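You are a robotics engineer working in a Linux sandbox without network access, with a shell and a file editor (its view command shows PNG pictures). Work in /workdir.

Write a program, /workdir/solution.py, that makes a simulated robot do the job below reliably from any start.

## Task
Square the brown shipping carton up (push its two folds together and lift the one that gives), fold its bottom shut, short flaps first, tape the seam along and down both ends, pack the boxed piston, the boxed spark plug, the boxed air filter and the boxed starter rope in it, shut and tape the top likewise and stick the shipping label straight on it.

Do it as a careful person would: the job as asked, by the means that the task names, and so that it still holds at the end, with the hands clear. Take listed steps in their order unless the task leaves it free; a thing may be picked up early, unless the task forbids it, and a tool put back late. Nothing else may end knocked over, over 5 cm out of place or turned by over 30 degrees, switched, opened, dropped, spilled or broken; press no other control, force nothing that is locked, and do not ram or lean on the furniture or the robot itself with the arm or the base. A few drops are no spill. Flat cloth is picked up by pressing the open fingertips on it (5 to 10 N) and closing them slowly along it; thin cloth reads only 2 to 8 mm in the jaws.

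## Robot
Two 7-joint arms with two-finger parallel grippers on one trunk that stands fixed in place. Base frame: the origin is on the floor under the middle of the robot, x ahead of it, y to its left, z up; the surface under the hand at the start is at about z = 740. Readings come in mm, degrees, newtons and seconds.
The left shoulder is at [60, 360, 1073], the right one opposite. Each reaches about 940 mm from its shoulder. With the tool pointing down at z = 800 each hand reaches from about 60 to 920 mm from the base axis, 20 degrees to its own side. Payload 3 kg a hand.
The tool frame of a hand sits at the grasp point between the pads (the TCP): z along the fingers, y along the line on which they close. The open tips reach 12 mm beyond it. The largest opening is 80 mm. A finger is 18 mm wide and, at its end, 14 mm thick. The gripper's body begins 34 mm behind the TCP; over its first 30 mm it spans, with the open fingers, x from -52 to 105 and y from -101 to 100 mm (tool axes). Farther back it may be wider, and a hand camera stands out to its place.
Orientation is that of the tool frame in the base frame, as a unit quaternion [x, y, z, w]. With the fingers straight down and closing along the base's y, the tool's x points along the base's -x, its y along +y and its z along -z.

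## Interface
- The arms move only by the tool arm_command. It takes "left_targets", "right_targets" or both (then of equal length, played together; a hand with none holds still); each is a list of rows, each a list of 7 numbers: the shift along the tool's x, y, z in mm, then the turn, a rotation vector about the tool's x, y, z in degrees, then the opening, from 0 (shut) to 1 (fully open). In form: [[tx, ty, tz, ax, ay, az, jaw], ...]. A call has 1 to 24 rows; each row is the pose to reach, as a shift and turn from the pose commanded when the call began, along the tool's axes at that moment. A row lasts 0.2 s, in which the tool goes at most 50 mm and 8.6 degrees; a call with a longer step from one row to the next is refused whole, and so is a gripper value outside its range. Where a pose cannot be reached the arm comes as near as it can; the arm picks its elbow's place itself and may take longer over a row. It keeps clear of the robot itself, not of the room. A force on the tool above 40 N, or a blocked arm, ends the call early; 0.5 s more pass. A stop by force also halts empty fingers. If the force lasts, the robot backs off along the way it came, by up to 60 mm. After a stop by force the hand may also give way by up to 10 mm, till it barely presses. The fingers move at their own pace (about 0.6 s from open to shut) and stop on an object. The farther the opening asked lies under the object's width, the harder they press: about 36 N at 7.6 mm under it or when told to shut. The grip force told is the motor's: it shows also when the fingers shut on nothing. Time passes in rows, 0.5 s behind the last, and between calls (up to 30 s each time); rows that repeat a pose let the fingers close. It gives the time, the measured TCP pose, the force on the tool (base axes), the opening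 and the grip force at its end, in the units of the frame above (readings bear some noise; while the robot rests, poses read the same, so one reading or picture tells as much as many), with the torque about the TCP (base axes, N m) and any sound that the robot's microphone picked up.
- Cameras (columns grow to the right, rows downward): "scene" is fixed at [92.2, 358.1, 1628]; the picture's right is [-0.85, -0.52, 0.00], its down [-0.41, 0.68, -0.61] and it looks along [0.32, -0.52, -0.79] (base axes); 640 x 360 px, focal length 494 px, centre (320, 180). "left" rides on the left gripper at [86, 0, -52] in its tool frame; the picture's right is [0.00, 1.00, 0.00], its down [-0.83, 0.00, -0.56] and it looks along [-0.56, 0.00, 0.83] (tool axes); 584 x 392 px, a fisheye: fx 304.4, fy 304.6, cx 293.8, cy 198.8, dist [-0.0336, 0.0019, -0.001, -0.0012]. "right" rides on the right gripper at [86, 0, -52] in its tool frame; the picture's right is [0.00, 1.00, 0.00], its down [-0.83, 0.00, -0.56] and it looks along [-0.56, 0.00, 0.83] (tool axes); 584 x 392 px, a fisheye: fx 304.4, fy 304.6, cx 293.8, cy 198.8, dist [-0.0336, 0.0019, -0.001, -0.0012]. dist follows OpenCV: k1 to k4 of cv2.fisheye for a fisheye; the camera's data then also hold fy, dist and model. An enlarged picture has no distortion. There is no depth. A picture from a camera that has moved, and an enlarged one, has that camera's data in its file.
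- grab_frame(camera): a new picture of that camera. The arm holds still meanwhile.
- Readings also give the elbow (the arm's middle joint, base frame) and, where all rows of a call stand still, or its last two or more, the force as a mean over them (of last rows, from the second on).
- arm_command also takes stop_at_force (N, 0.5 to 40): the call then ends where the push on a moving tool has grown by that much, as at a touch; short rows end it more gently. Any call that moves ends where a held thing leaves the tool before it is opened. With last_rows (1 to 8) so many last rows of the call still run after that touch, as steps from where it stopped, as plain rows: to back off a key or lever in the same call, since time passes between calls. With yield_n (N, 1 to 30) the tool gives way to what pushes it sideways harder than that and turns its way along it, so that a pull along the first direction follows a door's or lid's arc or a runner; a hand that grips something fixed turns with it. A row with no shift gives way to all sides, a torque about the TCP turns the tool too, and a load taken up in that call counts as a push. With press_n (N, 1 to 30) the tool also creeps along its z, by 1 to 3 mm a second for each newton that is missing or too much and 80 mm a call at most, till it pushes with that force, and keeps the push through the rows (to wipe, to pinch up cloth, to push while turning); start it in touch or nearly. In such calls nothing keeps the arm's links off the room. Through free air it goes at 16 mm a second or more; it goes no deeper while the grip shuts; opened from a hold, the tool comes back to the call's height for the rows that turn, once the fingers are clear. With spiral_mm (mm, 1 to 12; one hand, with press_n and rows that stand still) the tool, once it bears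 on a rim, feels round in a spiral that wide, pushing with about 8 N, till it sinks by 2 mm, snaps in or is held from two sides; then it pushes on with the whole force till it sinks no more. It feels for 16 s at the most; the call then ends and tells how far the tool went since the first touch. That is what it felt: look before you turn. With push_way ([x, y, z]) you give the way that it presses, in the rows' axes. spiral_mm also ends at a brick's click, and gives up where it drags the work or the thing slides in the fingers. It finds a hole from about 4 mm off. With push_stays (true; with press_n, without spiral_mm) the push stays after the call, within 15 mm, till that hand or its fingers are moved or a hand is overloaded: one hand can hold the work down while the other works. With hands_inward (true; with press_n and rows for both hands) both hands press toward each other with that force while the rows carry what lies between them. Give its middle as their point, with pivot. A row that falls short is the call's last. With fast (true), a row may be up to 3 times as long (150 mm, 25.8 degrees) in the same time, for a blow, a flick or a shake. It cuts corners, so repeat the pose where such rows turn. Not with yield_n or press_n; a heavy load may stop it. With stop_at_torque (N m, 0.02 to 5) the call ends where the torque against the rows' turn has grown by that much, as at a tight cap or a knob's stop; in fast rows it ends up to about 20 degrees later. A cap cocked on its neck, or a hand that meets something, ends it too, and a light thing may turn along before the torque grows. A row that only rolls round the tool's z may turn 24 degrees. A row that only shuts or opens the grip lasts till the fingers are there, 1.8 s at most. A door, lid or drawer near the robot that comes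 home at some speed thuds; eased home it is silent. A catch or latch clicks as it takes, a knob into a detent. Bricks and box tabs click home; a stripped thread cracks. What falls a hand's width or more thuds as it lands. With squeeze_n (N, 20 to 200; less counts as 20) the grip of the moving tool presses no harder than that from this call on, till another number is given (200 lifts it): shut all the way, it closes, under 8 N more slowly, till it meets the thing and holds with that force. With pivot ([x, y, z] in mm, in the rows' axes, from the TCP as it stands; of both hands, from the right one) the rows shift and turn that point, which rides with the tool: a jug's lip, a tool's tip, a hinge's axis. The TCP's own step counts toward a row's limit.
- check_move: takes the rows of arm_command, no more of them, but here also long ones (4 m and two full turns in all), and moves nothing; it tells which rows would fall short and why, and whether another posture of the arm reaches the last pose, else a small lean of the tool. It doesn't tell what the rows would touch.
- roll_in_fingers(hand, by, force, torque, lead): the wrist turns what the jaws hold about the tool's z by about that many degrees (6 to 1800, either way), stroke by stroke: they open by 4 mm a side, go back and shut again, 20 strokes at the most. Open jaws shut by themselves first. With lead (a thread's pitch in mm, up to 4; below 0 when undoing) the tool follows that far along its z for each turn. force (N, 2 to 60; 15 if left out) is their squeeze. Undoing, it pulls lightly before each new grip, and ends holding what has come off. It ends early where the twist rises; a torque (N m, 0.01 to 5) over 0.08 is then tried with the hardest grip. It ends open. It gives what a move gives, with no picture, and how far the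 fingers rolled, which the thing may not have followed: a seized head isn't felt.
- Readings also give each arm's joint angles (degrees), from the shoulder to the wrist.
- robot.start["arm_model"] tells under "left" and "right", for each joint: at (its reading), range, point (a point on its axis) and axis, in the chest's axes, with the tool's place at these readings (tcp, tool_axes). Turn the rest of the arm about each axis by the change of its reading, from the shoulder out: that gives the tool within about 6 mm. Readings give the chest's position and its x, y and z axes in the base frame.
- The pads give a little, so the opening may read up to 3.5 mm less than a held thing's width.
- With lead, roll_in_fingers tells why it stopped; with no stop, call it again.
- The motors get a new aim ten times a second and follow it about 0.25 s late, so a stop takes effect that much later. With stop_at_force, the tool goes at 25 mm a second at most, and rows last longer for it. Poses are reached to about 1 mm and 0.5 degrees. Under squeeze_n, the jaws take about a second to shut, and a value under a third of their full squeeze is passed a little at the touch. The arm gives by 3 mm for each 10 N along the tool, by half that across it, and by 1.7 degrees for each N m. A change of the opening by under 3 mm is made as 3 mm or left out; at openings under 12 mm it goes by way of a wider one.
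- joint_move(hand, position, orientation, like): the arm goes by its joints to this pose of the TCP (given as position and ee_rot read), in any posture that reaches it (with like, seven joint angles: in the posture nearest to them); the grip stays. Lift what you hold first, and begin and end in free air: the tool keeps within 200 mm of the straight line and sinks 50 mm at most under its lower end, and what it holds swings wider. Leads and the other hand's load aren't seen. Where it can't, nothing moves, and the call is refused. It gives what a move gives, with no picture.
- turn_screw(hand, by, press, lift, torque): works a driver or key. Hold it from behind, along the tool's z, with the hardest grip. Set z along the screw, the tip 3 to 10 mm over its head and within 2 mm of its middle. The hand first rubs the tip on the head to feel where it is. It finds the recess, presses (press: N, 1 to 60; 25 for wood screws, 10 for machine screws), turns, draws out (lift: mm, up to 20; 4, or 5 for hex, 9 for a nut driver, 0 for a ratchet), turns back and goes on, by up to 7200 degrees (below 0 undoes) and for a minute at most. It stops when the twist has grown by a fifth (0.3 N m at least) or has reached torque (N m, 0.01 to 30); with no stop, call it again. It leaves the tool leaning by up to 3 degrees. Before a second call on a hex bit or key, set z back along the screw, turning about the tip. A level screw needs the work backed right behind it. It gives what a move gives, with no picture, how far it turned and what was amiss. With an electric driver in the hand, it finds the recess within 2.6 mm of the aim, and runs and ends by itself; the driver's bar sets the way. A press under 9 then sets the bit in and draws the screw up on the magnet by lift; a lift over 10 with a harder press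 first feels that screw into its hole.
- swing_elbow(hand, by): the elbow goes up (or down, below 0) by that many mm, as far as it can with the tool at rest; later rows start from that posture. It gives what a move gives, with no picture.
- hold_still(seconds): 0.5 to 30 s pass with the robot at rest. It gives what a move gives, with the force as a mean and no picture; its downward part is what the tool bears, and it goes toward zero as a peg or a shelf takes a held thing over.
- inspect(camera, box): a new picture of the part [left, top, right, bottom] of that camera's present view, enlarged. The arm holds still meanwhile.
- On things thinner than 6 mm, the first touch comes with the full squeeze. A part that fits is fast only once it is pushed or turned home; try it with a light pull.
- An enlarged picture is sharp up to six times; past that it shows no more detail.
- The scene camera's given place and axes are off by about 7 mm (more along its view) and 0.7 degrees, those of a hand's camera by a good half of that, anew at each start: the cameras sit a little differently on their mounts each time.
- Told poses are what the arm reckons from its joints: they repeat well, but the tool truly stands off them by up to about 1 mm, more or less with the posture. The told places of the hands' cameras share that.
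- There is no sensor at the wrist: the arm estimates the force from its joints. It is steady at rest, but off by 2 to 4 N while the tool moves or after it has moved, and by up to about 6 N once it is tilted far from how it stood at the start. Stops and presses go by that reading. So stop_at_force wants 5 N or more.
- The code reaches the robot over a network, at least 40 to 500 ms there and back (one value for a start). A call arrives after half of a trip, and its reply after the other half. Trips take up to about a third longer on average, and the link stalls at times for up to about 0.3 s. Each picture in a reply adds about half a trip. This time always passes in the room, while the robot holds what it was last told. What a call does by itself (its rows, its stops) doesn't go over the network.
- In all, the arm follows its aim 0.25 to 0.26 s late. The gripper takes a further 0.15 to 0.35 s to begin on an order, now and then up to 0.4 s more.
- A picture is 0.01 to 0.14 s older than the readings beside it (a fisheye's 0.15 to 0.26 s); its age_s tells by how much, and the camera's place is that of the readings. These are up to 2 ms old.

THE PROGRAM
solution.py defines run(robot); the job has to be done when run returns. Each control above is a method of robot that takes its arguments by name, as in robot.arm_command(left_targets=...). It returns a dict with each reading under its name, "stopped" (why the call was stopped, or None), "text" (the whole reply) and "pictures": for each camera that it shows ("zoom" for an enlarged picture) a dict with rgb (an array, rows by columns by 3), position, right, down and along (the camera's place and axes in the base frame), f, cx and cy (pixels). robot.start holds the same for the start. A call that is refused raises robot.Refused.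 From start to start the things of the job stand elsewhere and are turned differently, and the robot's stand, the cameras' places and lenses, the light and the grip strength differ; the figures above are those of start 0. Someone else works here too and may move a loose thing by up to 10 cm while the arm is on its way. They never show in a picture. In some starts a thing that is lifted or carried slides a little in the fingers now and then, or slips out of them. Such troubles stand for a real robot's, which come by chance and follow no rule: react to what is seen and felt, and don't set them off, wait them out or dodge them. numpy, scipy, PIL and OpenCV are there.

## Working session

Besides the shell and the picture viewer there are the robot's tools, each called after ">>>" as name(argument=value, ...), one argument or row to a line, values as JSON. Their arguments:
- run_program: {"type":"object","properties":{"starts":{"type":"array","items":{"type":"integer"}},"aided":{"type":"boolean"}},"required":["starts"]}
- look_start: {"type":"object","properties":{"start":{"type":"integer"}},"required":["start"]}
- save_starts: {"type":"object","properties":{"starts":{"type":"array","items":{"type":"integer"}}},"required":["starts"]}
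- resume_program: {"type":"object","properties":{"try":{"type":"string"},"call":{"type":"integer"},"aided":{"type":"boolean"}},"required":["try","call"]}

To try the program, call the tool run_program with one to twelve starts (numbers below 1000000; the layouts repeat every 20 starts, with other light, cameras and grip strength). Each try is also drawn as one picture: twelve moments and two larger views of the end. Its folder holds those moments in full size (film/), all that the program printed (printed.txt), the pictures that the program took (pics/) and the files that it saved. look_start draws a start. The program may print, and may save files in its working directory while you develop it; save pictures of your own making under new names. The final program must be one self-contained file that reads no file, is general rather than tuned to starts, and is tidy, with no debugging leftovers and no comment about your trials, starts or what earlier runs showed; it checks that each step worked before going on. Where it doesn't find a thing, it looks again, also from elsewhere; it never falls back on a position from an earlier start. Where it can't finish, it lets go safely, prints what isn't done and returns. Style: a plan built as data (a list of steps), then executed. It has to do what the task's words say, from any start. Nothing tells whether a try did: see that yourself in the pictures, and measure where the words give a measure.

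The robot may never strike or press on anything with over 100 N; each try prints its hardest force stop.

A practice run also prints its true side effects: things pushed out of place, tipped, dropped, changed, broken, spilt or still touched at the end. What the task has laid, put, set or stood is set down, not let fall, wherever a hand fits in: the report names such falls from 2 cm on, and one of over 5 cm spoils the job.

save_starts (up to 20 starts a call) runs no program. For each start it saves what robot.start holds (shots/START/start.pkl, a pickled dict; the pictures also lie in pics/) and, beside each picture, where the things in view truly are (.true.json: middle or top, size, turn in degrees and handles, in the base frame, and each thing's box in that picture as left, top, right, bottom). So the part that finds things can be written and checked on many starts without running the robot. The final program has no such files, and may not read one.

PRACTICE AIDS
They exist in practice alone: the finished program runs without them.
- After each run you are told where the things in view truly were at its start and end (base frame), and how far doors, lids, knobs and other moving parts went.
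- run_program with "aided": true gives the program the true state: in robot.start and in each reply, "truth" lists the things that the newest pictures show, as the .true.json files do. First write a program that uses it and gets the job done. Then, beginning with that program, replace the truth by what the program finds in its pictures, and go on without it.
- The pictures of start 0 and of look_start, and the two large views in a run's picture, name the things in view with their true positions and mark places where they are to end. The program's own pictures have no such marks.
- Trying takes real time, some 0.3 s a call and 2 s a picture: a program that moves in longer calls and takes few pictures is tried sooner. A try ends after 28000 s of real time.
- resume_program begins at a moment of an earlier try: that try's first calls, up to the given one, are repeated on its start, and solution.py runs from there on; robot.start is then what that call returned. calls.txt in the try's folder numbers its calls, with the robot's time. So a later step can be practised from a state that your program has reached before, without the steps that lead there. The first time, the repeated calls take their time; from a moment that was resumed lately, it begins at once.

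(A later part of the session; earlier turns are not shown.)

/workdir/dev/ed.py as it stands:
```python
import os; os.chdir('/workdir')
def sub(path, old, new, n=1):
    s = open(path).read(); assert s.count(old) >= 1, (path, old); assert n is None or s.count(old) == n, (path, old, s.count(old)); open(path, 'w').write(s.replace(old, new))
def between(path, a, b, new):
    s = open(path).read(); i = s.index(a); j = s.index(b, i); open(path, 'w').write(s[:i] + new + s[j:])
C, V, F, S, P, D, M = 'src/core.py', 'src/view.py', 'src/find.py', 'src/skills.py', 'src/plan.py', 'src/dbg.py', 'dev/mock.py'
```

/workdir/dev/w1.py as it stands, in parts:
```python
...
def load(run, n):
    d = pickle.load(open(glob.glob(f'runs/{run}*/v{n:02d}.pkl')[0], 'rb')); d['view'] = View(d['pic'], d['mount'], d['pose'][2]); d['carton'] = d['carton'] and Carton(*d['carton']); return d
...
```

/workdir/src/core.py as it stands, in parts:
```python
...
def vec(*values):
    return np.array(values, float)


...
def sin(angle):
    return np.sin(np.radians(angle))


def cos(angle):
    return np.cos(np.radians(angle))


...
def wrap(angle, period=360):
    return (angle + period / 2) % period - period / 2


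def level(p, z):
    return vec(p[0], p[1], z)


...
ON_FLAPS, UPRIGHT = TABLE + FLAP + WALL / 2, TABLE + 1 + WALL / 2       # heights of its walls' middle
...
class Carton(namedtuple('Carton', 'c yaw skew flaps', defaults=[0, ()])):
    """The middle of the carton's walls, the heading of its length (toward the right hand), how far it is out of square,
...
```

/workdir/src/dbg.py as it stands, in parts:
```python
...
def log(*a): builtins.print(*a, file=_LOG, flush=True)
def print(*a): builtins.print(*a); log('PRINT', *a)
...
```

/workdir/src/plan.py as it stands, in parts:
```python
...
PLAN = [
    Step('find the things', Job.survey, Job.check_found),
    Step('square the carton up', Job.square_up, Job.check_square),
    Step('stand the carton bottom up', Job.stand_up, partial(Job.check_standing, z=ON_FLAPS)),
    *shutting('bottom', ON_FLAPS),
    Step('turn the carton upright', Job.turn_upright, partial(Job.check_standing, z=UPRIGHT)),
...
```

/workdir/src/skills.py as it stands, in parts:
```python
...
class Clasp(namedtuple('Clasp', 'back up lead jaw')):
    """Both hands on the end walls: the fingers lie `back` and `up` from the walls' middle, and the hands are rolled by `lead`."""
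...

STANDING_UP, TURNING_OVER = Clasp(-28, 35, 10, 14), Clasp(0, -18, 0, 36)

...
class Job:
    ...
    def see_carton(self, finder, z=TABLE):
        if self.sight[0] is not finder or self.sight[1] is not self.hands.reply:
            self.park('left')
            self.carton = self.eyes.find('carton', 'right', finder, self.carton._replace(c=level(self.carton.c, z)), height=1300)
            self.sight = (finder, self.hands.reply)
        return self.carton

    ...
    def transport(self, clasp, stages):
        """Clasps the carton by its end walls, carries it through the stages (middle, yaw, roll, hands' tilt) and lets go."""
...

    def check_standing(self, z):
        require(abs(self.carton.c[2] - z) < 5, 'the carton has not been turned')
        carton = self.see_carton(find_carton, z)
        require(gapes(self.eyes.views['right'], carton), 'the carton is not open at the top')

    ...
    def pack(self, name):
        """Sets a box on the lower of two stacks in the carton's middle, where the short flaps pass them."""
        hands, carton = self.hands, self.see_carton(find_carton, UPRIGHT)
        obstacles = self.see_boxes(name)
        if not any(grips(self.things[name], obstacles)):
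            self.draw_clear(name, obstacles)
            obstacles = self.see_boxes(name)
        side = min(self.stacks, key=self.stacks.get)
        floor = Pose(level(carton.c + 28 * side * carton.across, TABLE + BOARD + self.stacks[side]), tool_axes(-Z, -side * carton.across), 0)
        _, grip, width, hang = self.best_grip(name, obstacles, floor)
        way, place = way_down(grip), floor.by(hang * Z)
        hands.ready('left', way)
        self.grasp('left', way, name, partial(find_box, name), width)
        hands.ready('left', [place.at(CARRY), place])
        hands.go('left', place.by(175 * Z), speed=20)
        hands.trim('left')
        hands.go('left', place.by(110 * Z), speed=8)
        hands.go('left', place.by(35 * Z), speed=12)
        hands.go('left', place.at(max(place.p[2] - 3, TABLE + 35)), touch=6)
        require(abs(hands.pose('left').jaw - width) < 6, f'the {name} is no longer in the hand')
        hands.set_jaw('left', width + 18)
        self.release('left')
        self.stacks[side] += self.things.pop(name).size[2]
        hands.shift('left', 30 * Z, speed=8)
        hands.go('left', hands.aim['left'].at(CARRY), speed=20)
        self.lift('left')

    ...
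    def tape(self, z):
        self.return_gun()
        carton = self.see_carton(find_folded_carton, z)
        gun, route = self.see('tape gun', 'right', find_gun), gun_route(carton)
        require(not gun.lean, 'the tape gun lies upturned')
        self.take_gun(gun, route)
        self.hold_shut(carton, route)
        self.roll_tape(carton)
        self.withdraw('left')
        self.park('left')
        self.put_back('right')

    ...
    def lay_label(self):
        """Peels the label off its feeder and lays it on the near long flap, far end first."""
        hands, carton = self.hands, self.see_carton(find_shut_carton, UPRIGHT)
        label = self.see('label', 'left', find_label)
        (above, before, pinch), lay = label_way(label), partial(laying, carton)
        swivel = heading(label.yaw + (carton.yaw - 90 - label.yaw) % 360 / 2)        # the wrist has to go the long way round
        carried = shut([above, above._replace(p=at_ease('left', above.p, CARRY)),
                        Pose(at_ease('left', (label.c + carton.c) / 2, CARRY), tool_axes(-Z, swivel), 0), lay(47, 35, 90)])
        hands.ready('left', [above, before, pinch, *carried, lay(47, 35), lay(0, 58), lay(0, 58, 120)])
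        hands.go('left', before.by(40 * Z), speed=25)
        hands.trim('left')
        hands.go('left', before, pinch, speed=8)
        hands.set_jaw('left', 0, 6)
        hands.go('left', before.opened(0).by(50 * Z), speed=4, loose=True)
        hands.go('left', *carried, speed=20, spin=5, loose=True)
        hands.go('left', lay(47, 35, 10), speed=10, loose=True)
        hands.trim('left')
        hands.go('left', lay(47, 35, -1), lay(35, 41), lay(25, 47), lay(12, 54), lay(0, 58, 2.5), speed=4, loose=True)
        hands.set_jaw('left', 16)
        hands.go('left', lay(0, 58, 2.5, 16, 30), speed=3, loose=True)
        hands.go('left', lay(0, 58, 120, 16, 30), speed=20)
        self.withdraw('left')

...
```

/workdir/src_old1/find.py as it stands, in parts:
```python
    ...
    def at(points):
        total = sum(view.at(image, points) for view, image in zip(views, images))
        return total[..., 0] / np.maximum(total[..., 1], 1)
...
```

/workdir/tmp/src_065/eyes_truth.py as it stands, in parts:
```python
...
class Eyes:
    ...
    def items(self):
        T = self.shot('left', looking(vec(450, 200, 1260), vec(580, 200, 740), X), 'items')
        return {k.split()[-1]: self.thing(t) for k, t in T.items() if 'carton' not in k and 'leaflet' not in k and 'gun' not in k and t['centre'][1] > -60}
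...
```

```bash
cd /workdir; cat > tmp/e1.py <<'EOF'
exec(open('/workdir/dev/ed.py').read())
sub(S, "STANDING_UP, TURNING_OVER = Clasp(-28, 35, 10, 14), Clasp(0, -18, 0, 36)", "STANDING_UP, TURNING_OVER, SHIFTING = Clasp(-28, 35, 10, 14), Clasp(0, -18, 0, 36), Clasp(0, 25, 0, 36)")
sub(S, "    def check_standing(self, z):", '''    def berthed(self, finder, z):
        """The carton as it is seen, after it has been carried back if it had strayed from its berth."""
        carton, goal = self.see_carton(finder, z), self.berth._replace(c=level(self.berth.c, z))
        if np.linalg.norm(carton.c - goal.c) > 35 or abs(wrap(carton.yaw - goal.yaw)) > 9:
            self.transport(SHIFTING, [(at.c + lift * Z, at.yaw, 0, 43) for at, lift in ((carton, 0), (carton, 15), (goal, 15), (goal, 8), (goal, -1))])
            self.carton = goal._replace(flaps=carton.flaps)
        return self.see_carton(finder, z)

    def check_standing(self, z):''')
sub(S, "        carton = self.see_carton(find_carton, z)\n        flap, angle", "        carton = self.berthed(find_carton, z)\n        flap, angle")
sub(S, "hands, carton = self.hands, self.see_carton(find_carton, UPRIGHT)", "hands, carton = self.hands, self.berthed(find_carton, UPRIGHT)")
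sub(S, "carton = self.see_carton(find_folded_carton, z)", "carton = self.berthed(find_folded_carton, z)")
sub(S, "hands, carton = self.hands, self.see_carton(find_shut_carton, UPRIGHT)", "hands, carton = self.hands, self.berthed(find_shut_carton, UPRIGHT)")
EOF
python3 tmp/e1.py; cat src/find.py | sed -n 1,88p; sed -n 115,170p src/find.py
```

```text
# ---------------------------------------------------------------- finding things
# A finder takes views, a guess and how far from it to search; it returns the thing, or None if it is not sure.

def around(guess, reach):
    return [(middle - reach, middle + reach) for middle in guess.c[:2]]


def moved_to(thing, values):
    return thing._replace(c=vec(*values[:2], thing.c[2]), yaw=values[2])


def find_tube(views, guess, reach):
    """The carton before it is stood up: flat, or raised and lying on a long wall."""
    if reach > 60:
        guess = guess._replace(c=densest(views, around(guess, reach + 250), TABLE + 10, (brown, 90)))
    best = max(fit(views, tube_shape, [*guess.c[:2], guess.yaw, skew], [min(reach, 70)] * 2 + [reach / 3, span], brown)
               for skew, span in ((-88, .1), (-45, 23), (0, 22)))
    x, y, yaw, skew = best.values
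    return Carton(vec(x, y, TABLE + BOARD + WIDTH / 2 * cos(skew)), yaw, skew) if best.edges > .2 and best.paint > .8 else None


def find_carton(views, guess, reach):
    """The standing carton; the last of the guess' folded flaps may be at any angle."""
    def attempt(middles, spans):
        return fit(views, partial(carton_shape, guess.c[2]), [*guess.c[:2], guess.yaw, 0, *middles], [reach, reach, 4 + reach / 5, 8, *spans], brown, SOFT)

    earlier = guess.flaps[:-1]
    options = [attempt(earlier, [12] * len(earlier))]
    if guess.flaps:
        options.append(attempt([*earlier, 62], [12] * len(earlier) + [52]))
    best = max(options)
    return moved_to(guess, best.values)._replace(skew=best.values[3], flaps=tuple(best.values[4:])) if best.edges > .2 and best.paint > .7 else None


def find_shut_carton(views, guess, reach):
    best = fit(views, lambda *values: carton_shape(guess.c[2], *values, 90, 90, 90, 90), [*guess.c[:2], guess.yaw, 0], [reach, reach, 4 + reach / 5, 5], brown, SOFT)
    return moved_to(guess, best.values)._replace(skew=best.values[3]) if best.edges > .13 and best.paint > .7 else None


def find_folded_carton(views, guess, reach):
    """The carton with all upper flaps folded, whether the long ones have sprung back or not."""
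    return find_carton(views, guess, reach) or find_shut_carton(views, guess, reach)


def find_gun(views, guess, reach):
    """The tape gun, lying on either side."""
    hub = densest(views, around(guess, reach + 100), TABLE + 55, (hued(354, .2), 25), (hued(300, .3), 40))
    handle, red, options = grid((-107, 3, 12), (-4, 4, 2), (-16, -16, 1)), showing(views, hued(354, .2)), [guess]
    for lean, offset in ((0, HUB), (180, HUB + 22 * Y)):
        guns = [Thing(hub - turn(Z, yaw) @ (offset * (1, cos(lean), 1)), yaw, guess.size, lean) for yaw in range(-180, 180, 4)]
        options.append(max(guns, key=lambda gun: red(gun.c + handle @ turn(Z, gun.yaw).T).mean()))
    fits = [(fit(views, partial(gun_shape, gun.lean), [*gun.c[:2], gun.yaw], [20, 20, 8]), gun) for gun in options]
    best, gun = max(fits, key=lambda found: found[0].edges)
    return moved_to(guess, best.values)._replace(lean=gun.lean) if best.edges > .4 else None


def find_box(name, views, guess, reach):
    """One of the boxed parts, lying on any of its faces."""
    size, *colour = BOXES[name]
    if reach < 60:
        options, span = [guess], [reach, reach, 15]
    else:
        middle = densest(views, around(guess, reach), TABLE + 30, (hued(*colour), 14))
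        faces = {round(size[order[2]] / 10): size[order] for order in ([1, 2, 0], [0, 2, 1], [0, 1, 2])}
        options, span = [Thing(level(middle, TABLE + sides[2] / 2), 0, sides) for sides in faces.values()], [size.max() / 2 + 8] * 2 + [95]
    fits = [(fit(views, partial(box_shape, box), [*box.c[:2], box.yaw], span, not_wooden), box) for box in options]
    best, box = max(fits, key=lambda found: found[0].edges + .06 * (found[1].size[2] == size[2]))
    return moved_to(box, best.values) if best.edges > .3 and best.paint > .45 else None


def find_label(views, guess, reach):
    """The label; found afresh, it lies on its feeder, which is toward its own y."""
    span = [reach, reach, 15]
    if reach > 60:
        guess, span = guess._replace(c=densest(views, around(guess, reach), guess.c[2], (white, 25), (dark, 35))), [45, 45, 95]
    best = fit(views, partial(box_shape, guess), [*guess.c[:2], guess.yaw], span, white)
    label = moved_to(guess, best.values)
    if reach > 60:
        rim = grid((-45, 45, 9), (64, 78, 3), (0, 0, 1))
        label = max(label, label._replace(yaw=label.yaw + 180), key=lambda way: showing(views, dark)(way.c + rim @ way.axes.T).mean())
    return label if best.edges > .4 and best.paint > .4 else None


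def find_leaflet(views, guess, reach):
    best = fit(views, partial(box_shape, guess), [*guess.c[:2], guess.yaw], [reach / 2, reach, 25], grey)
    return moved_to(guess, best.values) if best.edges > .3 else None


class Eyes:
    """Takes pictures with the hands' cameras."""

    def __init__(self, robot, hands):
        self.robot, self.hands = robot, hands
        self.mounts = {side: np.zeros(3) for side in SIDES}
        self.views = {}

    def view(self, side):
        """What the camera shows from where the hand is."""
        self.robot.hold_still(seconds=.5)
        picture = self.robot.grab_frame(camera=side)['pictures'][side]
        self.views[side] = View(picture, self.mounts[side], self.hands.pose(side).jaw)
        return self.views[side]

    def look(self, side, eye, target, down=X):
        self.hands.ready(side, [looking(eye, target, down)])
        return self.view(side)

    def scan(self, side):
        """Views of one hand's half of the table; the first two, turned against each other, show how the camera sits."""
        k = 1 if side == 'left' else -1
        middle, wide, outer = vec(500, k * 280, TABLE), vec(560, k * 200, TABLE), vec(660, 170, TABLE) if k > 0 else vec(560, -490, TABLE)
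        views = [self.look(side, level(middle, HIGH), middle, heading(yaw)) for yaw in (70, -70)]
        views += [self.look(side, level(wide - 120 * X, 1260), wide), self.look(side, level(outer - 80 * X, HIGH), outer)]
        self.mounts[side] = calibrate(views)
        self.hands.ready(side, [PARKED[side]])
        return [View(view.picture, self.mounts[side]) for view in views]

    def viewpoints(self, side, target, height):
        """Views of the target, one after the other: from above, then from elsewhere."""
        for offset in (vec(-50, 0, 0), vec(-90, 130, 0), vec(-90, -130, 0)):
            try:
                yield self.look(side, at_ease(side, target + offset, height), target)
            except Trouble as trouble:
                print(f'No view from there: {trouble}.')

    def find(self, name, side, finder, guess, reach=30, height=1220):
        """Looks for a thing where it is expected, then farther afield and from elsewhere."""
        views = []
        for view in self.viewpoints(side, guess.c, height):
            views.append(view)
            thing = finder([view], guess, reach)
            if not thing or abs(thing.c - guess.c)[:2].max() > .9 * reach:
                thing = finder(views[-2:], guess, max(reach, 150)) or thing
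            if thing:
                return thing
        raise Trouble(f'the {name} is not to be seen')
```

```bash
cd /workdir; cat > tmp/x1.py <<'EOF'
_carry_out = carry_out
def carry_out(job, step):
    i = PLAN.index(step)
    if i in (10, 15, 20): job.berth = job.berth._replace(c=job.berth.c + vec(0, 45, 0), yaw=job.berth.yaw + 6)
    if i in (12, 18): job.berth = job.berth._replace(c=job.berth.c - vec(0, 45, 0), yaw=job.berth.yaw - 6)
    return _carry_out(job, step)
EOF
src/mk 076_start500 7 -x tmp/x1.py
```

```text
resume 076_start500 138
ok 1804 lines
```

>>> resume_program(
  try="076_start500",
  call=138,
  aided=true,
)

```text
start 500: the program ran to its end; ended at 749 s after 200 calls; force stops 0; side effects: none; picture: runs/080_start500/film.png
truly, at the start (base frame, mm): brown shipping carton middle [420.0, -133.0, 742.0], turned -89.0 degrees; boxed piston middle [419.0, 200.0, 768.0], turned -29.0 degrees; brown shipping carton inside top [375.0, -134.0, 828.0], turned -89.0 degrees; boxed spark plug middle [393.0, 297.0, 753.0], turned 90.0 degrees; boxed air filter middle [530.0, 92.0, 757.0], turned 147.0 degrees; boxed starter rope middle [361.0, 101.0, 755.0], turned -157.0 degrees; shipping label middle [646.0, 185.0, 815.0], turned -99.0 degrees; brown shipping carton left top flap middle [509.0, -95.0, 749.0], turned to 0.0 degrees (shut 90.0, open 0.0); brown shipping carton front top flap middle [514.0, -130.0, 742.0], turned to 0.0 degrees (shut 90.0, open 0.0); label feeder middle [672.0, 180.0, 777.0], turned -99.0 degrees; brown shipping carton left wall middle [419.0, -98.0, 749.0], turned to 2.0 degrees (shut 90.0, open 0.0); brown shipping carton back top flap middle [518.0, -300.0, 752.0], turned to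 0.0 degrees (shut 90.0, open 0.0); brown shipping carton back wall middle [424.0, -302.0, 752.0], turned to 178.0 degrees (shut 90.0, open 0.0); brown shipping carton right top flap middle [515.0, -336.0, 745.0], turned to -0.0 degrees (shut 90.0, open 0.0); brown shipping carton left bottom flap middle [329.0, -100.0, 749.0], turned to 0.0 degrees (shut 90.0, open 0.0); brown shipping carton front bottom flap middle [326.0, -135.0, 742.0], turned to 0.0 degrees (shut 90.0, open 0.0)
truly, at the end (base frame, mm): brown shipping carton middle [410.0, -180.0, 876.0], turned -104.0 degrees; boxed piston middle [419.0, 200.0, 768.0], turned -29.0 degrees; brown shipping carton inside top [494.0, -201.0, 921.0], turned -104.0 degrees; boxed spark plug middle [393.0, 297.0, 753.0], turned 90.0 degrees; boxed air filter middle [530.0, 92.0, 757.0], turned 147.0 degrees; boxed starter rope middle [361.0, 101.0, 755.0], turned -157.0 degrees; shipping label middle [646.0, 185.0, 815.0], turned -99.0 degrees; brown shipping carton right bottom flap middle [475.0, -279.0, 925.0], turned to 88.2 degrees (shut 90.0, open 0.0); brown shipping carton right wall middle [464.0, -320.0, 876.0], turned to 89.0 degrees (shut 90.0, open 0.0); brown shipping carton back bottom flap middle [544.0, -216.0, 953.0], turned to 53.3 degrees (shut 90.0, open 0.0); red tape gun middle [502.0, -507.0, 769.0], turned -1.0 degrees; brown shipping carton front bottom flap middle [443.0, -188.0, 953.0], turned to 53.4 degrees (shut 90.0, open 0.0); brown shipping carton right top flap middle [464.0, -320.0, 787.0], turned to -0.0 degrees (shut 90.0, open 0.0); brown shipping carton back wall middle [577.0, -225.0, 876.0], turned to 91.0 degrees (shut 90.0, open 0.0); label feeder middle [672.0, 180.0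, 777.0], turned -99.0 degrees
truly, parts that move: brown shipping carton left top flap turns from 90 (shut) to 0 (open) degrees: 0 at the start, 0 to 0 on the way, 0 at the end; brown shipping carton front top flap turns from 90 (shut) to 0 (open) degrees: 0 at the start, -0.3 to 1.6 on the way, 0.4 at the end; brown shipping carton left wall turns from 90 (shut) to 0 (open) degrees: 2 at the start, 2 to 89.1 on the way, 89 at the end; brown shipping carton back top flap turns from 90 (shut) to 0 (open) degrees: 0 at the start, 0 to 6.1 on the way, 2.2 at the end; brown shipping carton back wall turns from 90 (shut) to 0 (open) degrees: 178 at the start, 90.9 to 178 on the way, 91 at the end; brown shipping carton right top flap turns from 90 (shut) to 0 (open) degrees: -0 at the start, -0 to -0 on the way, -0 at the end; brown shipping carton left bottom flap turns from 90 (shut) to 0 (open) degrees: 0 at the start, 0 to 90 on the way, 88.3 at the end; brown shipping carton front bottom flap turns from 90 (shut) to 0 (open) degrees: 0 at the start, 0 to 90.3 on the way, 53.4 at the end
Trying to tape the bottom: stopped in row 4 (right hand): the held thing left the tool; the commanded pose is now the measured one.
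Trying to tape the bottom: the seam is not taped.
Trying to tape the bottom: stopped in row 18 (right hand): the held thing left the tool; the commanded pose is now the measured one.
Trying to tape the bottom: the seam is not taped.
Trying to tape the bottom: the tape does not take on the carton.
Trying to tape the bottom: the seam is not taped.
Trying to tape the bottom: the tape does not take on the carton.
Trying to tape the bottom: the seam is not taped.
GAVE UP tape the bottom
```

```bash
cd /workdir; grep -E 'hold_shut\+(9|11)|transport\+(8|10|15|16)|lay_label\+' runs/080*/log.txt | sed 's/ | q[rl] \[[^]]*\]//g; s/ g[0-9]* T[^]]*\]//g' | cut -c1-150 | head -40; grep -E '^==|carton \.|REFUSED|PRINT' runs/080*/log.txt | awk '/^== (10|12|15|18|20|21) /{p=1;print;next} /^==/{p=0} p' | sed 's/ skew.*|/ |/' | cut -c1-150
```

```text
  . #120 hold_shut+9 | l z949 d[-0.2 -0.4  3.8] F[-0.4 -1.7  9.8] w42.3 | r z1048 d[0.  0.2 0.1] F[-1.5 -2.8 -7.4] w22.1
  . #121 hold_shut+11 | l z943 d[ 1.2 -0.9 11.2] F[-1.1  1.2 20.7] w42.0 | r z1048 d[-0.2  0.5  0.2] F[-1.4 -2.8 -7.2] w22.1
  . #171 hold_shut+9 | l z949 d[ 0.2 -0.4  3.2] F[0.3 0.8 8.4] w42.0 | r z1048 d[0.1 0.5 0. ] F[-0.1 -1.7 -5.8] w22.1
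  . #172 hold_shut+11 | l z943 d[ 0.7 -0.5 11.6] F[-1.7  1.  20.6] w42.0 | r z1048 d[0.  0.6 0.1] F[ 0.  -1.7 -5.9] w22.1
```

```bash
cd /workdir; grep -v 'ready+27' runs/080*/log.txt | sed 's/ | q[rl] \[[^]]*\]//g; s/; the commanded.*//' | awk '/grasp\+|put_back\+|back_off/{next} 1' | cut -c1-210 | head -64
```

```text
== 7 tape the bottom [0s] #0 real 0
  . #1 ready+22
   v01 carton .25,.96/.31,1.00 [ 456.7 -195. ] 250.8 err [-3.1  1.7] -0.2 skew -1 [ 80. 110.  39.  44.] |  -109 90 bb=44 fb=39 lb=87 lw=89 rb=88 rw=89 1s
  . #4 ready+22
   v02 gun .74,1.00/.74,1.00/.38,1.00 [ 454.1 -524.5] 1.2 err [-3.4 -0.3] -0.8 1s
   jm right [-133.   61.  136.  128.  -44.   76. -168.]
  . #8 ready+22
   v03 gun .44,1.00/.44,1.00/.40,1.00 [ 457.5 -527.4] 0.6 err [-0.  -3.3] -1.4 0s
   STOP #16 stopped in row 4 (right hand): the held thing left the tool
   @ ['tape', 'g', 'take_gun', 'grasp', 'go', 'move', 'move']
PRINT Trying to tape the bottom: stopped in row 4 (right hand): the held thing left the tool
  . #17 feel_for_loss+3 | r z868 d[0.  0.3 0. ] F[-3.9  0.   1.5] w0.0 g16 T[ -6. -25.   1.]
  . #20 withdraw+1
   jm right [-26. -28.   2. 138.   1.  70. -24.]
  . #22 ready+22
  . #23 ready+22
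   v04 shut_carton .17,.97 [ 456.7 -195.6] 251.1 err [-3.1  1.2] 0.1 skew -2 [ 80. 110.  39.  44.] |  -109 90 bb=44 fb=39 lb=87 lw=89 rb=88 rw=89 0s
   v04 taped 0.42
   @ ['check_taped', 'require']
PRINT Trying to tape the bottom: the seam is not taped.
  . #26 ready+22
  . #27 ready+22
   MOVED red tape gun [ 494. -506.  769.] [479.0, -526.0, 769.0] 0.0 0
   v05 gun .74,1.00/.74,1.00/.38,1.00 [ 438.6 -542.8] -0.9 err [-3.3  0.1] -0.9 1s
   jm right [  37.  -56.  -43.  128.  -37.   71. -174.]
  . #31 ready+22
   v06 gun .46,1.00/.46,1.00/.41,1.00 [ 441.5 -546.8] -1.5 err [-0.4 -3.9] -1.5 1s
   MOVED red tape gun [ 479. -526.  769.] [495.0, -534.0, 1268.0] -1.0 2
   gun in hand (array([38.1, 17.5, -1.6]), -1.0, 2)
   jm right [  43.  -58.  -43.  128.  -40.   74. -171.]
   > #43 heard: thud
   STOP #43 stopped in row 18 (right hand): the held thing left the tool
   @ ['tape', 'return_gun', 'put_back', 'go', 'move', 'move']
PRINT Trying to tape the bottom: stopped in row 18 (right hand): the held thing left the tool
  . #44 feel_for_loss+3 | r z841 d[-0.1  0.   0.5] F[-4.2  0.3  2.5] w0.0 g17 T[-15. -31.   8.]
  . #47 withdraw+1
   jm right [-25. -28.   1. 138.   1.  70. -24.]
  . #49 ready+22
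  . #50 ready+22
   v07 shut_carton .17,.97 [ 456.5 -195.8] 251.1 err [-3.2  0.9] 0.1 skew -1 [ 80. 110.  39.  44.] |  -109 90 bb=44 fb=39 lb=87 lw=89 rb=88 rw=89 0s
   v07 taped 0.42
   @ ['check_taped', 'require']
PRINT Trying to tape the bottom: the seam is not taped.
  . #53 ready+22
  . #54 ready+22
   MOVED red tape gun [ 495. -534. 1268.] [442.0, -559.0, 767.0] 54.0 176
   v08 gun .07,1.00/.28,1.00/.63,1.00 [ 402.8 -577.2] 54.2 err [-3.7  1.9] 0.2 0s
   v08 gun .07,1.00/.28,1.00/.63,1.00 [ 402.8 -577.2] 54.2 err [-3.7  1.9] 0.2 0s
   jm right [  52.   47. -129.  108.   36.  103.   48.]
  . #58 ready+22
   v09 gun .50,1.00/.12,1.00/.16,1.00 [ 414.1 -572.6] 53.6 err [7.6 6.5] -0.4 0s
   MOVED red tape gun [ 442. -559.  767.] [404.0, -657.0, 1141.0] 54.0 105
   gun in hand (array([  87.3,  -18.2, -101. ]), 54.0, 105)
   jm right [  69.   44. -130.  109.   33.  101.  -63.]
  . #77 ready+22
   MOVED red tape gun [ 404. -657. 1141.] [473.0, -583.0, 769.0] 0.0 0
   v10 gun .74,1.00/.74,1.00/.41,1.00 [ 434.3 -599.8] -1.2 err [-1.6  0.1] -1.2 1s
   jm right [  33.  -57.  -45.  127.  -36.   73. -180.]
  . #81 ready+22
   v11 gun .45,1.00/.45,1.00/.38,1.00 [ 435.6 -603.1] -2.2 err [-0.3 -3.2] -2.2 1s
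   MOVED red tape gun [ 473. -583.  769.] [472.0, -582.0, 1269.0] -1.0 2
   gun in hand (array([37.5, 17.7, -1.2]), -1.0, 2)
   jm right [  38.  -54.  -42.  129.  -35.   70. -174.]
   jm right [ 23.  -6.  -4. 102.   8. 110.  19.]
```

```bash
cd /workdir; grep -v 'ready+22' runs/080*/log.txt | sed 's/ | q[rl] \[[^]]*\]//g; s/; the commanded.*//; s/| l z.*| r/|/' | awk '/#120 /{p=1} /grasp\+|put_back\+|back_off/{next} p' | cut -c1-170 | head -24; echo; awk '/^== 7/{p=1} /^== 8/{p=0} p' runs/075_start403/log.txt | sed 's/ | q[rl] \[[^]]*\]//g; s/| l z.*| r/|/' | grep -E 'bear|roll_tape|heard|gun in' | head -10 | cut -c1-150
```

```text
  . #120 hold_shut+9 | z1048 d[0.  0.2 0.1] F[-1.5 -2.8 -7.4] w22.1 g22 T[2. 4. 5.]
  . #121 hold_shut+11 | z1048 d[-0.2  0.5  0.2] F[-1.4 -2.8 -7.2] w22.1 g22 T[3. 2. 4.]
   MOVED red tape gun [ 504. -512. 1269.] [523.0, 4.0, 1010.0] 166.0 92
   gun in hand (array([37.7, 17.7, -2.9]), 166.0, 92)
  . #123 roll_tape+6 | z1059 d[-0.5  0.4 -0.3] F[-1.8 -2.6 -5. ] w21.8 g22 T[-1. -4. -6.]
  . #124 bear+7 | z1060 d[ 0.7 -0.1  0.5] F[-0.9 -3.  -6.8] w22.1 g22 T[-1. 23. -7.]
  . #125 bear+7 | z1060 d[0.2 0.1 0.7] F[-2.8 -2.7 -7.4] w22.1 g22 T[ 2. 20. -8.]
  . #126 bear+7 | z1060 d[0.2 0.3 0.8] F[-1.9 -2.  -6.6] w22.1 g22 T[-2. 13.  8.]
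  . #127 bear+7 | z1061 d[0.9 0.2 1.3] F[-0.9 -0.9 -6.1] w22.1 g22 T[ 29. -13.  -1.]
  . #128 bear+7 | z1060 d[0.9 1.3 0.5] F[-0.8  0.  -6.2] w22.1 g22 T[ 35. -16.   4.]
  . #129 bear+7 | z1060 d[0.8 0.9 0.8] F[-0.7  1.  -7.4] w22.1 g22 T[ 45. -17.   9.]
  . #131 roll_tape+11 | z1126 d[ 0.6 -0.3 -0.1] F[-1.2 -2.2 -5.7] w22.1 g22 T[ 5. -8. -3.]
   @ ['tape', 'g', 'roll_tape', 'require']
PRINT Trying to tape the bottom: the tape does not take on the carton.
  . #132 feel_for_loss+3 | z1126 d[ 0.6 -0.2 -0.2] F[-1.2 -2.2 -5.5] w22.1 g22 T[  4. -11.  -3.]
  . #135 withdraw+1 | r z1128 d[ 0.5 -0.1  1.1] F[-2.5 -2.6 -0.1] w22.1 g22 T[ 0.  0. -4.]
   jm left [  2. -33.   6. 142.   4.  71.   6.]
   jm right [-134.   60.  136.  128.  -43.   75. -168.]
   jm right [ 12.  -6.   5. 102.   9. 110.  18.]
   v15 shut_carton .17,.99 [ 473.3 -198.6] 253.2 err [-3.2  1.1] 0.2 skew -1 [ 82. 109.  39.  44.] |  -107 90 bb=53 fb=53 lb=88 lw=89 rb=88 rw=89 0s
   v15 taped 0.33
   @ ['check_taped', 'require']
PRINT Trying to tape the bottom: the seam is not taped.
   v16 carton .21,.97/.29,1.00 [ 473.6 -198.6] 253.1 err [-2.9  1.2] 0.1 skew -1 [ 80. 101.  54.  54.] |  -107 90 bb=53 fb=53 lb=88 lw=89 rb=88 rw=89 1s

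   gun in hand (array([36.3, 18.7, -1.1]), 1.0, 1)
   gun in hand (array([37. , 17.8, -2.1]), 161.0, 91)
  . #26 roll_tape+6 | z1060 d[-0.1  0.6  0.1] F[ 1.  -2.7  0.3] w22.1 g21 T[-35. -73.  18.]
  . #27 bear+7 | z1059 d[ 0.1 -0.5 -0.4] F[ 0.1 -3.3  0.9] w22.1 g20 T[-37. -85.  -4.]
  . #28 bear+7 | z1059 d[ 0.6 -0.6 -0.1] F[ 0.9 -3.   0.3] w22.1 g20 T[-34. -82.   0.]
  . #29 bear+7 | z1060 d[0.8 0.2 0.2] F[ 1.3 -1.3 -0.5] w22.1 g20 T[-16. -83.  -1.]
  . #30 bear+7 | z1060 d[0.5 0.3 0.2] F[ 2.3  0.  -0.6] w22.1 g20 T[  8. -86.  16.]
   > #31 heard: rip, rip, rip
  . #32 roll_tape+11 | z1126 d[ 0.6 -0.8 -0.2] F[ 1.  -3.1 -0.4] w22.1 g20 T[-25. -73.  -1.]
  . #33 roll_tape+13 | z1127 d[ 0.7 -0.2  0.3] F[ 1.5 -3.  -0.2] w22.1 g20 T[-23. -70.  12.]
```

```bash
cd /workdir; cat > tmp/shift.py <<'EOF'
"""carton's true shift over each taping: along, across, yaw; the estimate's error across before it; flaps"""
import re, glob, sys, numpy as np
for d in sorted(sum((glob.glob(f'/workdir/runs/{a}*') for a in sys.argv[1:]), [])):
    out, last, on = [], None, False
    for l in open(d + '/log.txt'):
        if l.startswith('=='): on = 'tape the' in l; last = None if not on else last
        m = re.search(r'carton \S+ \[\s*(\S+)\s+(\S+)\s*\] (\S+) err \[\s*(\S+)\s+(\S+)\s*\] (\S+).*\|(.*)', l)
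        if on and m and 'shut' not in l: last = [float(x) for x in m.groups()[:6]] + [' '.join(re.findall(r'(?:f|b)[bt]=(\d+)', m[7])[:2])]; held = False
        if 'hold_shut+9' in l: held = True
        if on and m and 'shut' in l and last and held:
            n = [float(x) for x in m.groups()[:6]]; y = np.radians(last[2]); A = np.array([[np.cos(y), np.sin(y)], [-np.sin(y), np.cos(y)]])
            s = A @ (np.subtract(n[:2], n[3:5]) - np.subtract(last[:2], last[3:5])); e = A @ last[3:5]
            out.append(f'[{s[0]:.0f} {s[1]:+.0f} {n[2] - n[5] - last[2] + last[5]:+.0f}° e{e[1]:+.0f} bf {last[6]}]'); last = None
    print(d[14:], *out)
EOF
python3 tmp/shift.py 068 075 076 080
```

```text
068_start402
068_start403 [-1 -2 +0° e-2 bf 45 44] [0 -1 +0° e-1 bf 90 90]
068_start405 [-2 -1 +1° e+0 bf 44 44]
068_start406 [-1 +0 +0° e-2 bf 44 44] [0 -1 +0° e-0 bf 90 90] [0 -1 +0° e-1 bf 90 90]
068_start412
068_start413 [-2 +1 +1° e-0 bf 44 42] [-0 -0 -0° e-0 bf 44 45]
068_start418 [-1 -1 +0° e-1 bf 44 43]
068_start419 [-2 -2 +2° e+0 bf 44 39] [0 -1 -0° e+1 bf 90 90] [0 -1 +0° e+0 bf 90 90]
075_start403 [-2 +1 -0° e-2 bf 45 44]
076_start500 [-4 +20 +6° e-3 bf 44 39] [-2 +26 +2° e-3 bf 44 44]
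076_start501 [-4 +1 +1° e-0 bf 44 42] [-0 +0 +0° e+0 bf 44 44]
076_start504 [-2 -0 +1° e-1 bf 44 43] [-0 -0 +0° e-1 bf 43 44]
076_start507 [-2 +0 -0° e-2 bf 44 44] [-2 +1 +0° e+1 bf 44 44]
076_start508 [-0 -1 +1° e-0 bf 44 44]
076_start509 [-2 -0 +1° e+1 bf 44 44]
076_start510 [-1 -0 -0° e-1 bf 44 44]
076_start511
076_start514 [-2 +1 +0° e-1 bf 44 44]
076_start515 [-3 +1 +1° e+1 bf 44 41] [1 -1 +0° e+1 bf 90 90] [-0 -1 +0° e+1 bf 90 90] [0 -1 +0° e+0 bf 90 90]
080_start500 [-3 +17 +2° e-3 bf 44 39] [-3 +17 +3° e-3 bf 53 53]
```

```bash
cd /workdir; for n in 500 501 508; do echo "# $n"; awk '/^== 2 /{p=1} /^== 8/{p=0} p' runs/076_start$n/log.txt | grep -E ' carton \.' | head -6 | sed 's/.*\[\( *[0-9.]* *-[0-9.]* *\)\] \([0-9.]*\) err\(.*\)skew.*/\1 \2 \3/' | tr '\n' ';' | tr -s ' '; echo; grep -E 'hold_shut\+(4|7|9) ' runs/076_start$n/log.txt | head -3 | sed 's/ g[0-9]* T[^]]*\]//g' | cut -c1-200; done; python3 - <<'EOF'
from PIL import Image
import glob
print(sorted(glob.glob('/workdir/runs/077_start500/film/*')))
EOF
```

```text
# 500
 472.4 -196.6 246.5 [-1.8 -0.1] 0.5 ; 457.4 -197.6 248.4 [-0.8 0.4] -0.6 ; 460.2 -194.8 250.9 [-2.6 0.5] -0.1 ; 455.7 -192.8 251.3 [-1.3 0.7] 0.3 ; 457.2 -195.3 250.8 [-2.6 1.4] -0.2 ; 456.7 -195.2 250.9 [-3. 1.6] -0.1 ;
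  . #157 hold_shut+4 | r z1047 d[-0.  -0.  -0.5] F[-1.2 -2.9 -4.9] w21.8 | qr [-22,59,69,82,4,102,-112]
  . #159 hold_shut+7 | l z1030 d[-1.4 -0.2  0.1] F[-0.1  0.3  2.1] w80.1 | r z1047 d[-0.2 -0.1 -0.1] F[-0.8 -3.7 -5.5] w22.1 | ql [33,26,28,100,-6,33,-16]
  . #161 hold_shut+9 | l z963 d[ 2.1  0.9 17.8] F[-0.3  2.7 30.2] w37.8 | r z1048 d[-0.5  0.3  0.1] F[-0.7 -3.4 -5. ] w22.1 | ql [35,32,26,103,-9,24,-16]
# 501
 482.3 -194.5 244.7 [2.3 1. ] -0.3 ; 469.3 -193.9 246.7 [2.3 0.9] -0.3 ; 473. -192.7 248.5 [ 0.5 -0.2] -0.5 ; 470.7 -190. 248.7 [2.7 0.5] -0.3 ; 470.1 -192.4 248.6 [0.6 1.6] -0.4 ; 470. -192.6 248.8 [0.5 1.4] -0.2 ;
  . #156 hold_shut+4 | r z1048 d[-0.1  0.8  0.1] F[-2.4 -0.9 -3.5] w21.8 | qr [-20,60,67,77,4,103,-111]
  . #158 hold_shut+7 | l z1030 d[-1.8 -0.5  0.9] F[ 2.4  0.7 -2.3] w79.6 | r z1047 d[-0.3  0.4 -0.3] F[-1.  -1.6 -3.8] w21.8 | ql [38,25,22,100,1,33,-23]
  . #160 hold_shut+9 | l z949 d[ 0.3 -0.1  3.7] F[ 1.5 -0.8  5.2] w25.8 | r z1047 d[-0.4  0.5 -0.2] F[-0.9 -1.6 -3.8] w21.8 | ql [39,33,21,102,-1,24,-24]
# 508
 472.9 -197. 244.9 [-1.6 0.2] -0.1 ; 460.4 -200.8 248.0 [-2.1 -0.8] 1.0 ; 463.4 -202.9 250.4 [-1.1 -2.4] 0.4 ; 459.6 -197.9 250.6 [-1.4 0.8] -0.4 ; 463.1 -202.1 250.4 [ 0.1 -0.6] 0.4 ; 462.1 -202.6 250.1 [-0.9 -1.1] 0.1 ;
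  . #156 hold_shut+4 | r z1047 d[ 0.1 -0.1 -0.3] F[ 1.  -1.1 -0.9] w21.8 | qr [-23,60,70,81,3,103,-111]
  . #158 hold_shut+7 | l z1030 d[-1.1 -0.5  0.3] F[-0.1  0.7 -0.3] w80.0 | r z1047 d[-0.1  0.  -0.3] F[ 1.7 -2.5 -0.8] w21.8 | ql [48,25,12,98,6,33,-24]
  . #160 hold_shut+9 | l z949 d[0.9 0.  4. ] F[-0.6  1.5  8.1] w26.3 | r z1047 d[-0.2  0.  -0.2] F[ 1.3 -2.5 -0.7] w21.8 | ql [48,32,12,100,6,25,-26]
['/workdir/runs/077_start500/film/00_0s.png', '/workdir/runs/077_start500/film/01_21s.png', '/workdir/runs/077_start500/film/02_41s.png', '/workdir/runs/077_start500/film/03_79s.png', '/workdir/runs/077_start500/film/04_103s.png', '/workdir/runs/077_start500/film/05_126s.png', '/workdir/runs/077_start500/film/06_154s.png', '/workdir/runs/077_start500/film/07_184s.png', '/workdir/runs/077_start500/film/08_216s.png', '/workdir/runs/077_start500/film/09_271s.png', '/workdir/runs/077_start500/film/10_322s.png', '/workdir/runs/077_start500/film/11_365s.png']
```

```bash
cd /workdir; python3 - <<'EOF'
from PIL import Image
im = Image.open('/workdir/runs/077_start500/film.png'); print(im.size)
w, h = im.size
im.crop((0, int(h * .55), w, h)).save('/workdir/tmp/a.png')
EOF
```

```text
(1280, 1000)
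```

View /workdir/tmp/a.png

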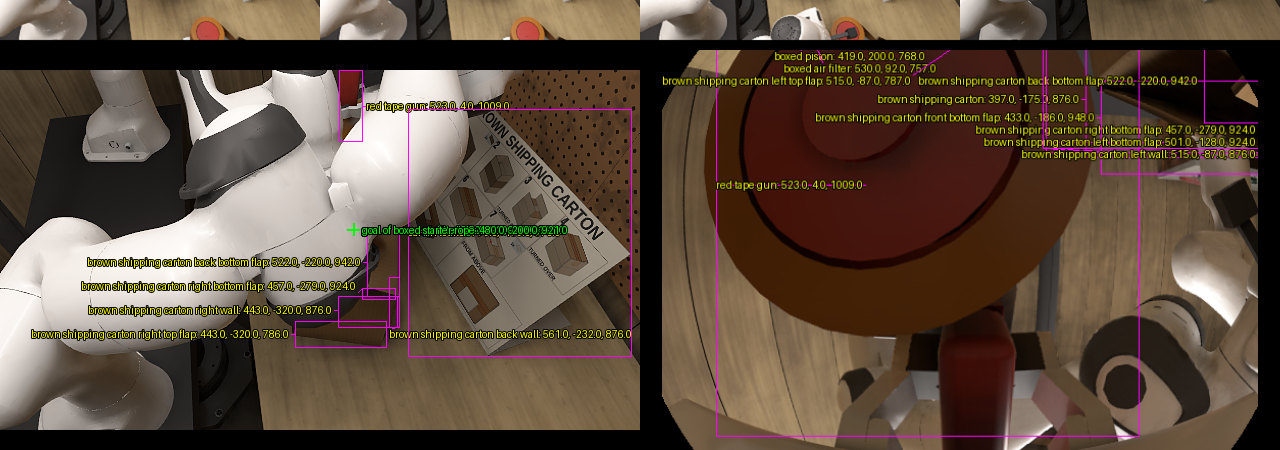

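```bash
cd /workdir; cat > tmp/q.py <<'EOF'
exec(open('/workdir/dev/vlib.py').read())
for f in sorted(glob.glob('runs/080*/w_hold*.pkl') + glob.glob('runs/076_start50[18]/w_hold*.pkl')):
    D = pickle.load(open(f,'rb')); c = Carton(*D['carton']); T = D['T']; A = np.array([c.along, c.across, Z])
    print(f[5:], [(n[22:], (A @ (vec(*t['centre']) - c.top)).round().tolist(), t['yaw']) for n, t in T.items() if n.startswith('brown') and n[22:] in ('', 'front bottom flap', 'back bottom flap', 'left wall', 'front top flap', 'back top flap')], round(c.yaw - 360))
EOF
python3 tmp/q.py | cut -c1-330;  grep -v 'ready+22' runs/080*/log.txt | sed 's/ | q[rl] \[[^]]*\]//g; s/; the commanded.*//; s/| l z.*| r/|/' | awk '/#172 /{p=1} /grasp\+|put_back\+|back_off/{next} p' | cut -c1-170 | head -12
```

```text
  . #172 hold_shut+11 | z1048 d[0.  0.6 0.1] F[ 0.  -1.7 -5.9] w22.1 g22 T[ 9.  3. 19.]
   MOVED red tape gun [ 506. -511. 1269.] [531.0, 4.0, 1010.0] 165.0 92
   gun in hand (array([37.6, 18. , -3.9]), 165.0, 92)
  . #174 roll_tape+6 | z1059 d[ 0.2  0.5 -0.1] F[-1.5 -3.8 -6.2] w22.1 g22 T[ 11.  -4. -11.]
  . #175 bear+7 | z1060 d[ 0.4 -0.1  0.4] F[-1.6 -4.1 -5.2] w22.1 g22 T[ 1. -6. -1.]
  . #176 bear+7 | z1060 d[-0.1  0.1  0.2] F[-2.7 -4.5 -5.1] w22.1 g22 T[  9. -10.  -9.]
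  . #177 bear+7 | z1060 d[-0.2 -0.2  0.2] F[-2.4 -3.5 -4.3] w22.1 g22 T[ -6. -10.  -3.]
  . #178 bear+7 | z1060 d[ 0.5 -0.5  0.1] F[-2.1 -2.7 -4.9] w22.1 g22 T[ 10. -16.  -6.]
  . #179 bear+7 | z1059 d[-0.   0.5 -0.1] F[-2.1 -1.  -4.8] w22.1 g22 T[ 28. -24.   2.]
  . #180 bear+7 | z1060 d[0.1 0.6 0.7] F[-0.8 -0.5 -4.1] w22.1 g22 T[ 47. -33.  -2.]
  . #182 roll_tape+11 | z1126 d[-0.1 -0.2 -0.3] F[-3.3 -2.6 -6.2] w22.1 g22 T[  4.  -9. -26.]
   @ ['tape', 'g', 'roll_tape', 'require']Traceback (most recent call last):
  File "/workdir/tmp/q.py", line 4, in <module>
    print(f[5:], [(n[22:], (A @ (vec(*t['centre']) - c.top)).round().tolist(), t['yaw']) for n, t in T.items() if n.startswith('brown') and n[22:] in ('', 'front bottom flap', 'back bottom flap', 'left wall', 'front top flap', 'back top flap')], round(c.yaw - 360))
                                                                               ~^^^^^^^
KeyError: 'yaw'
```

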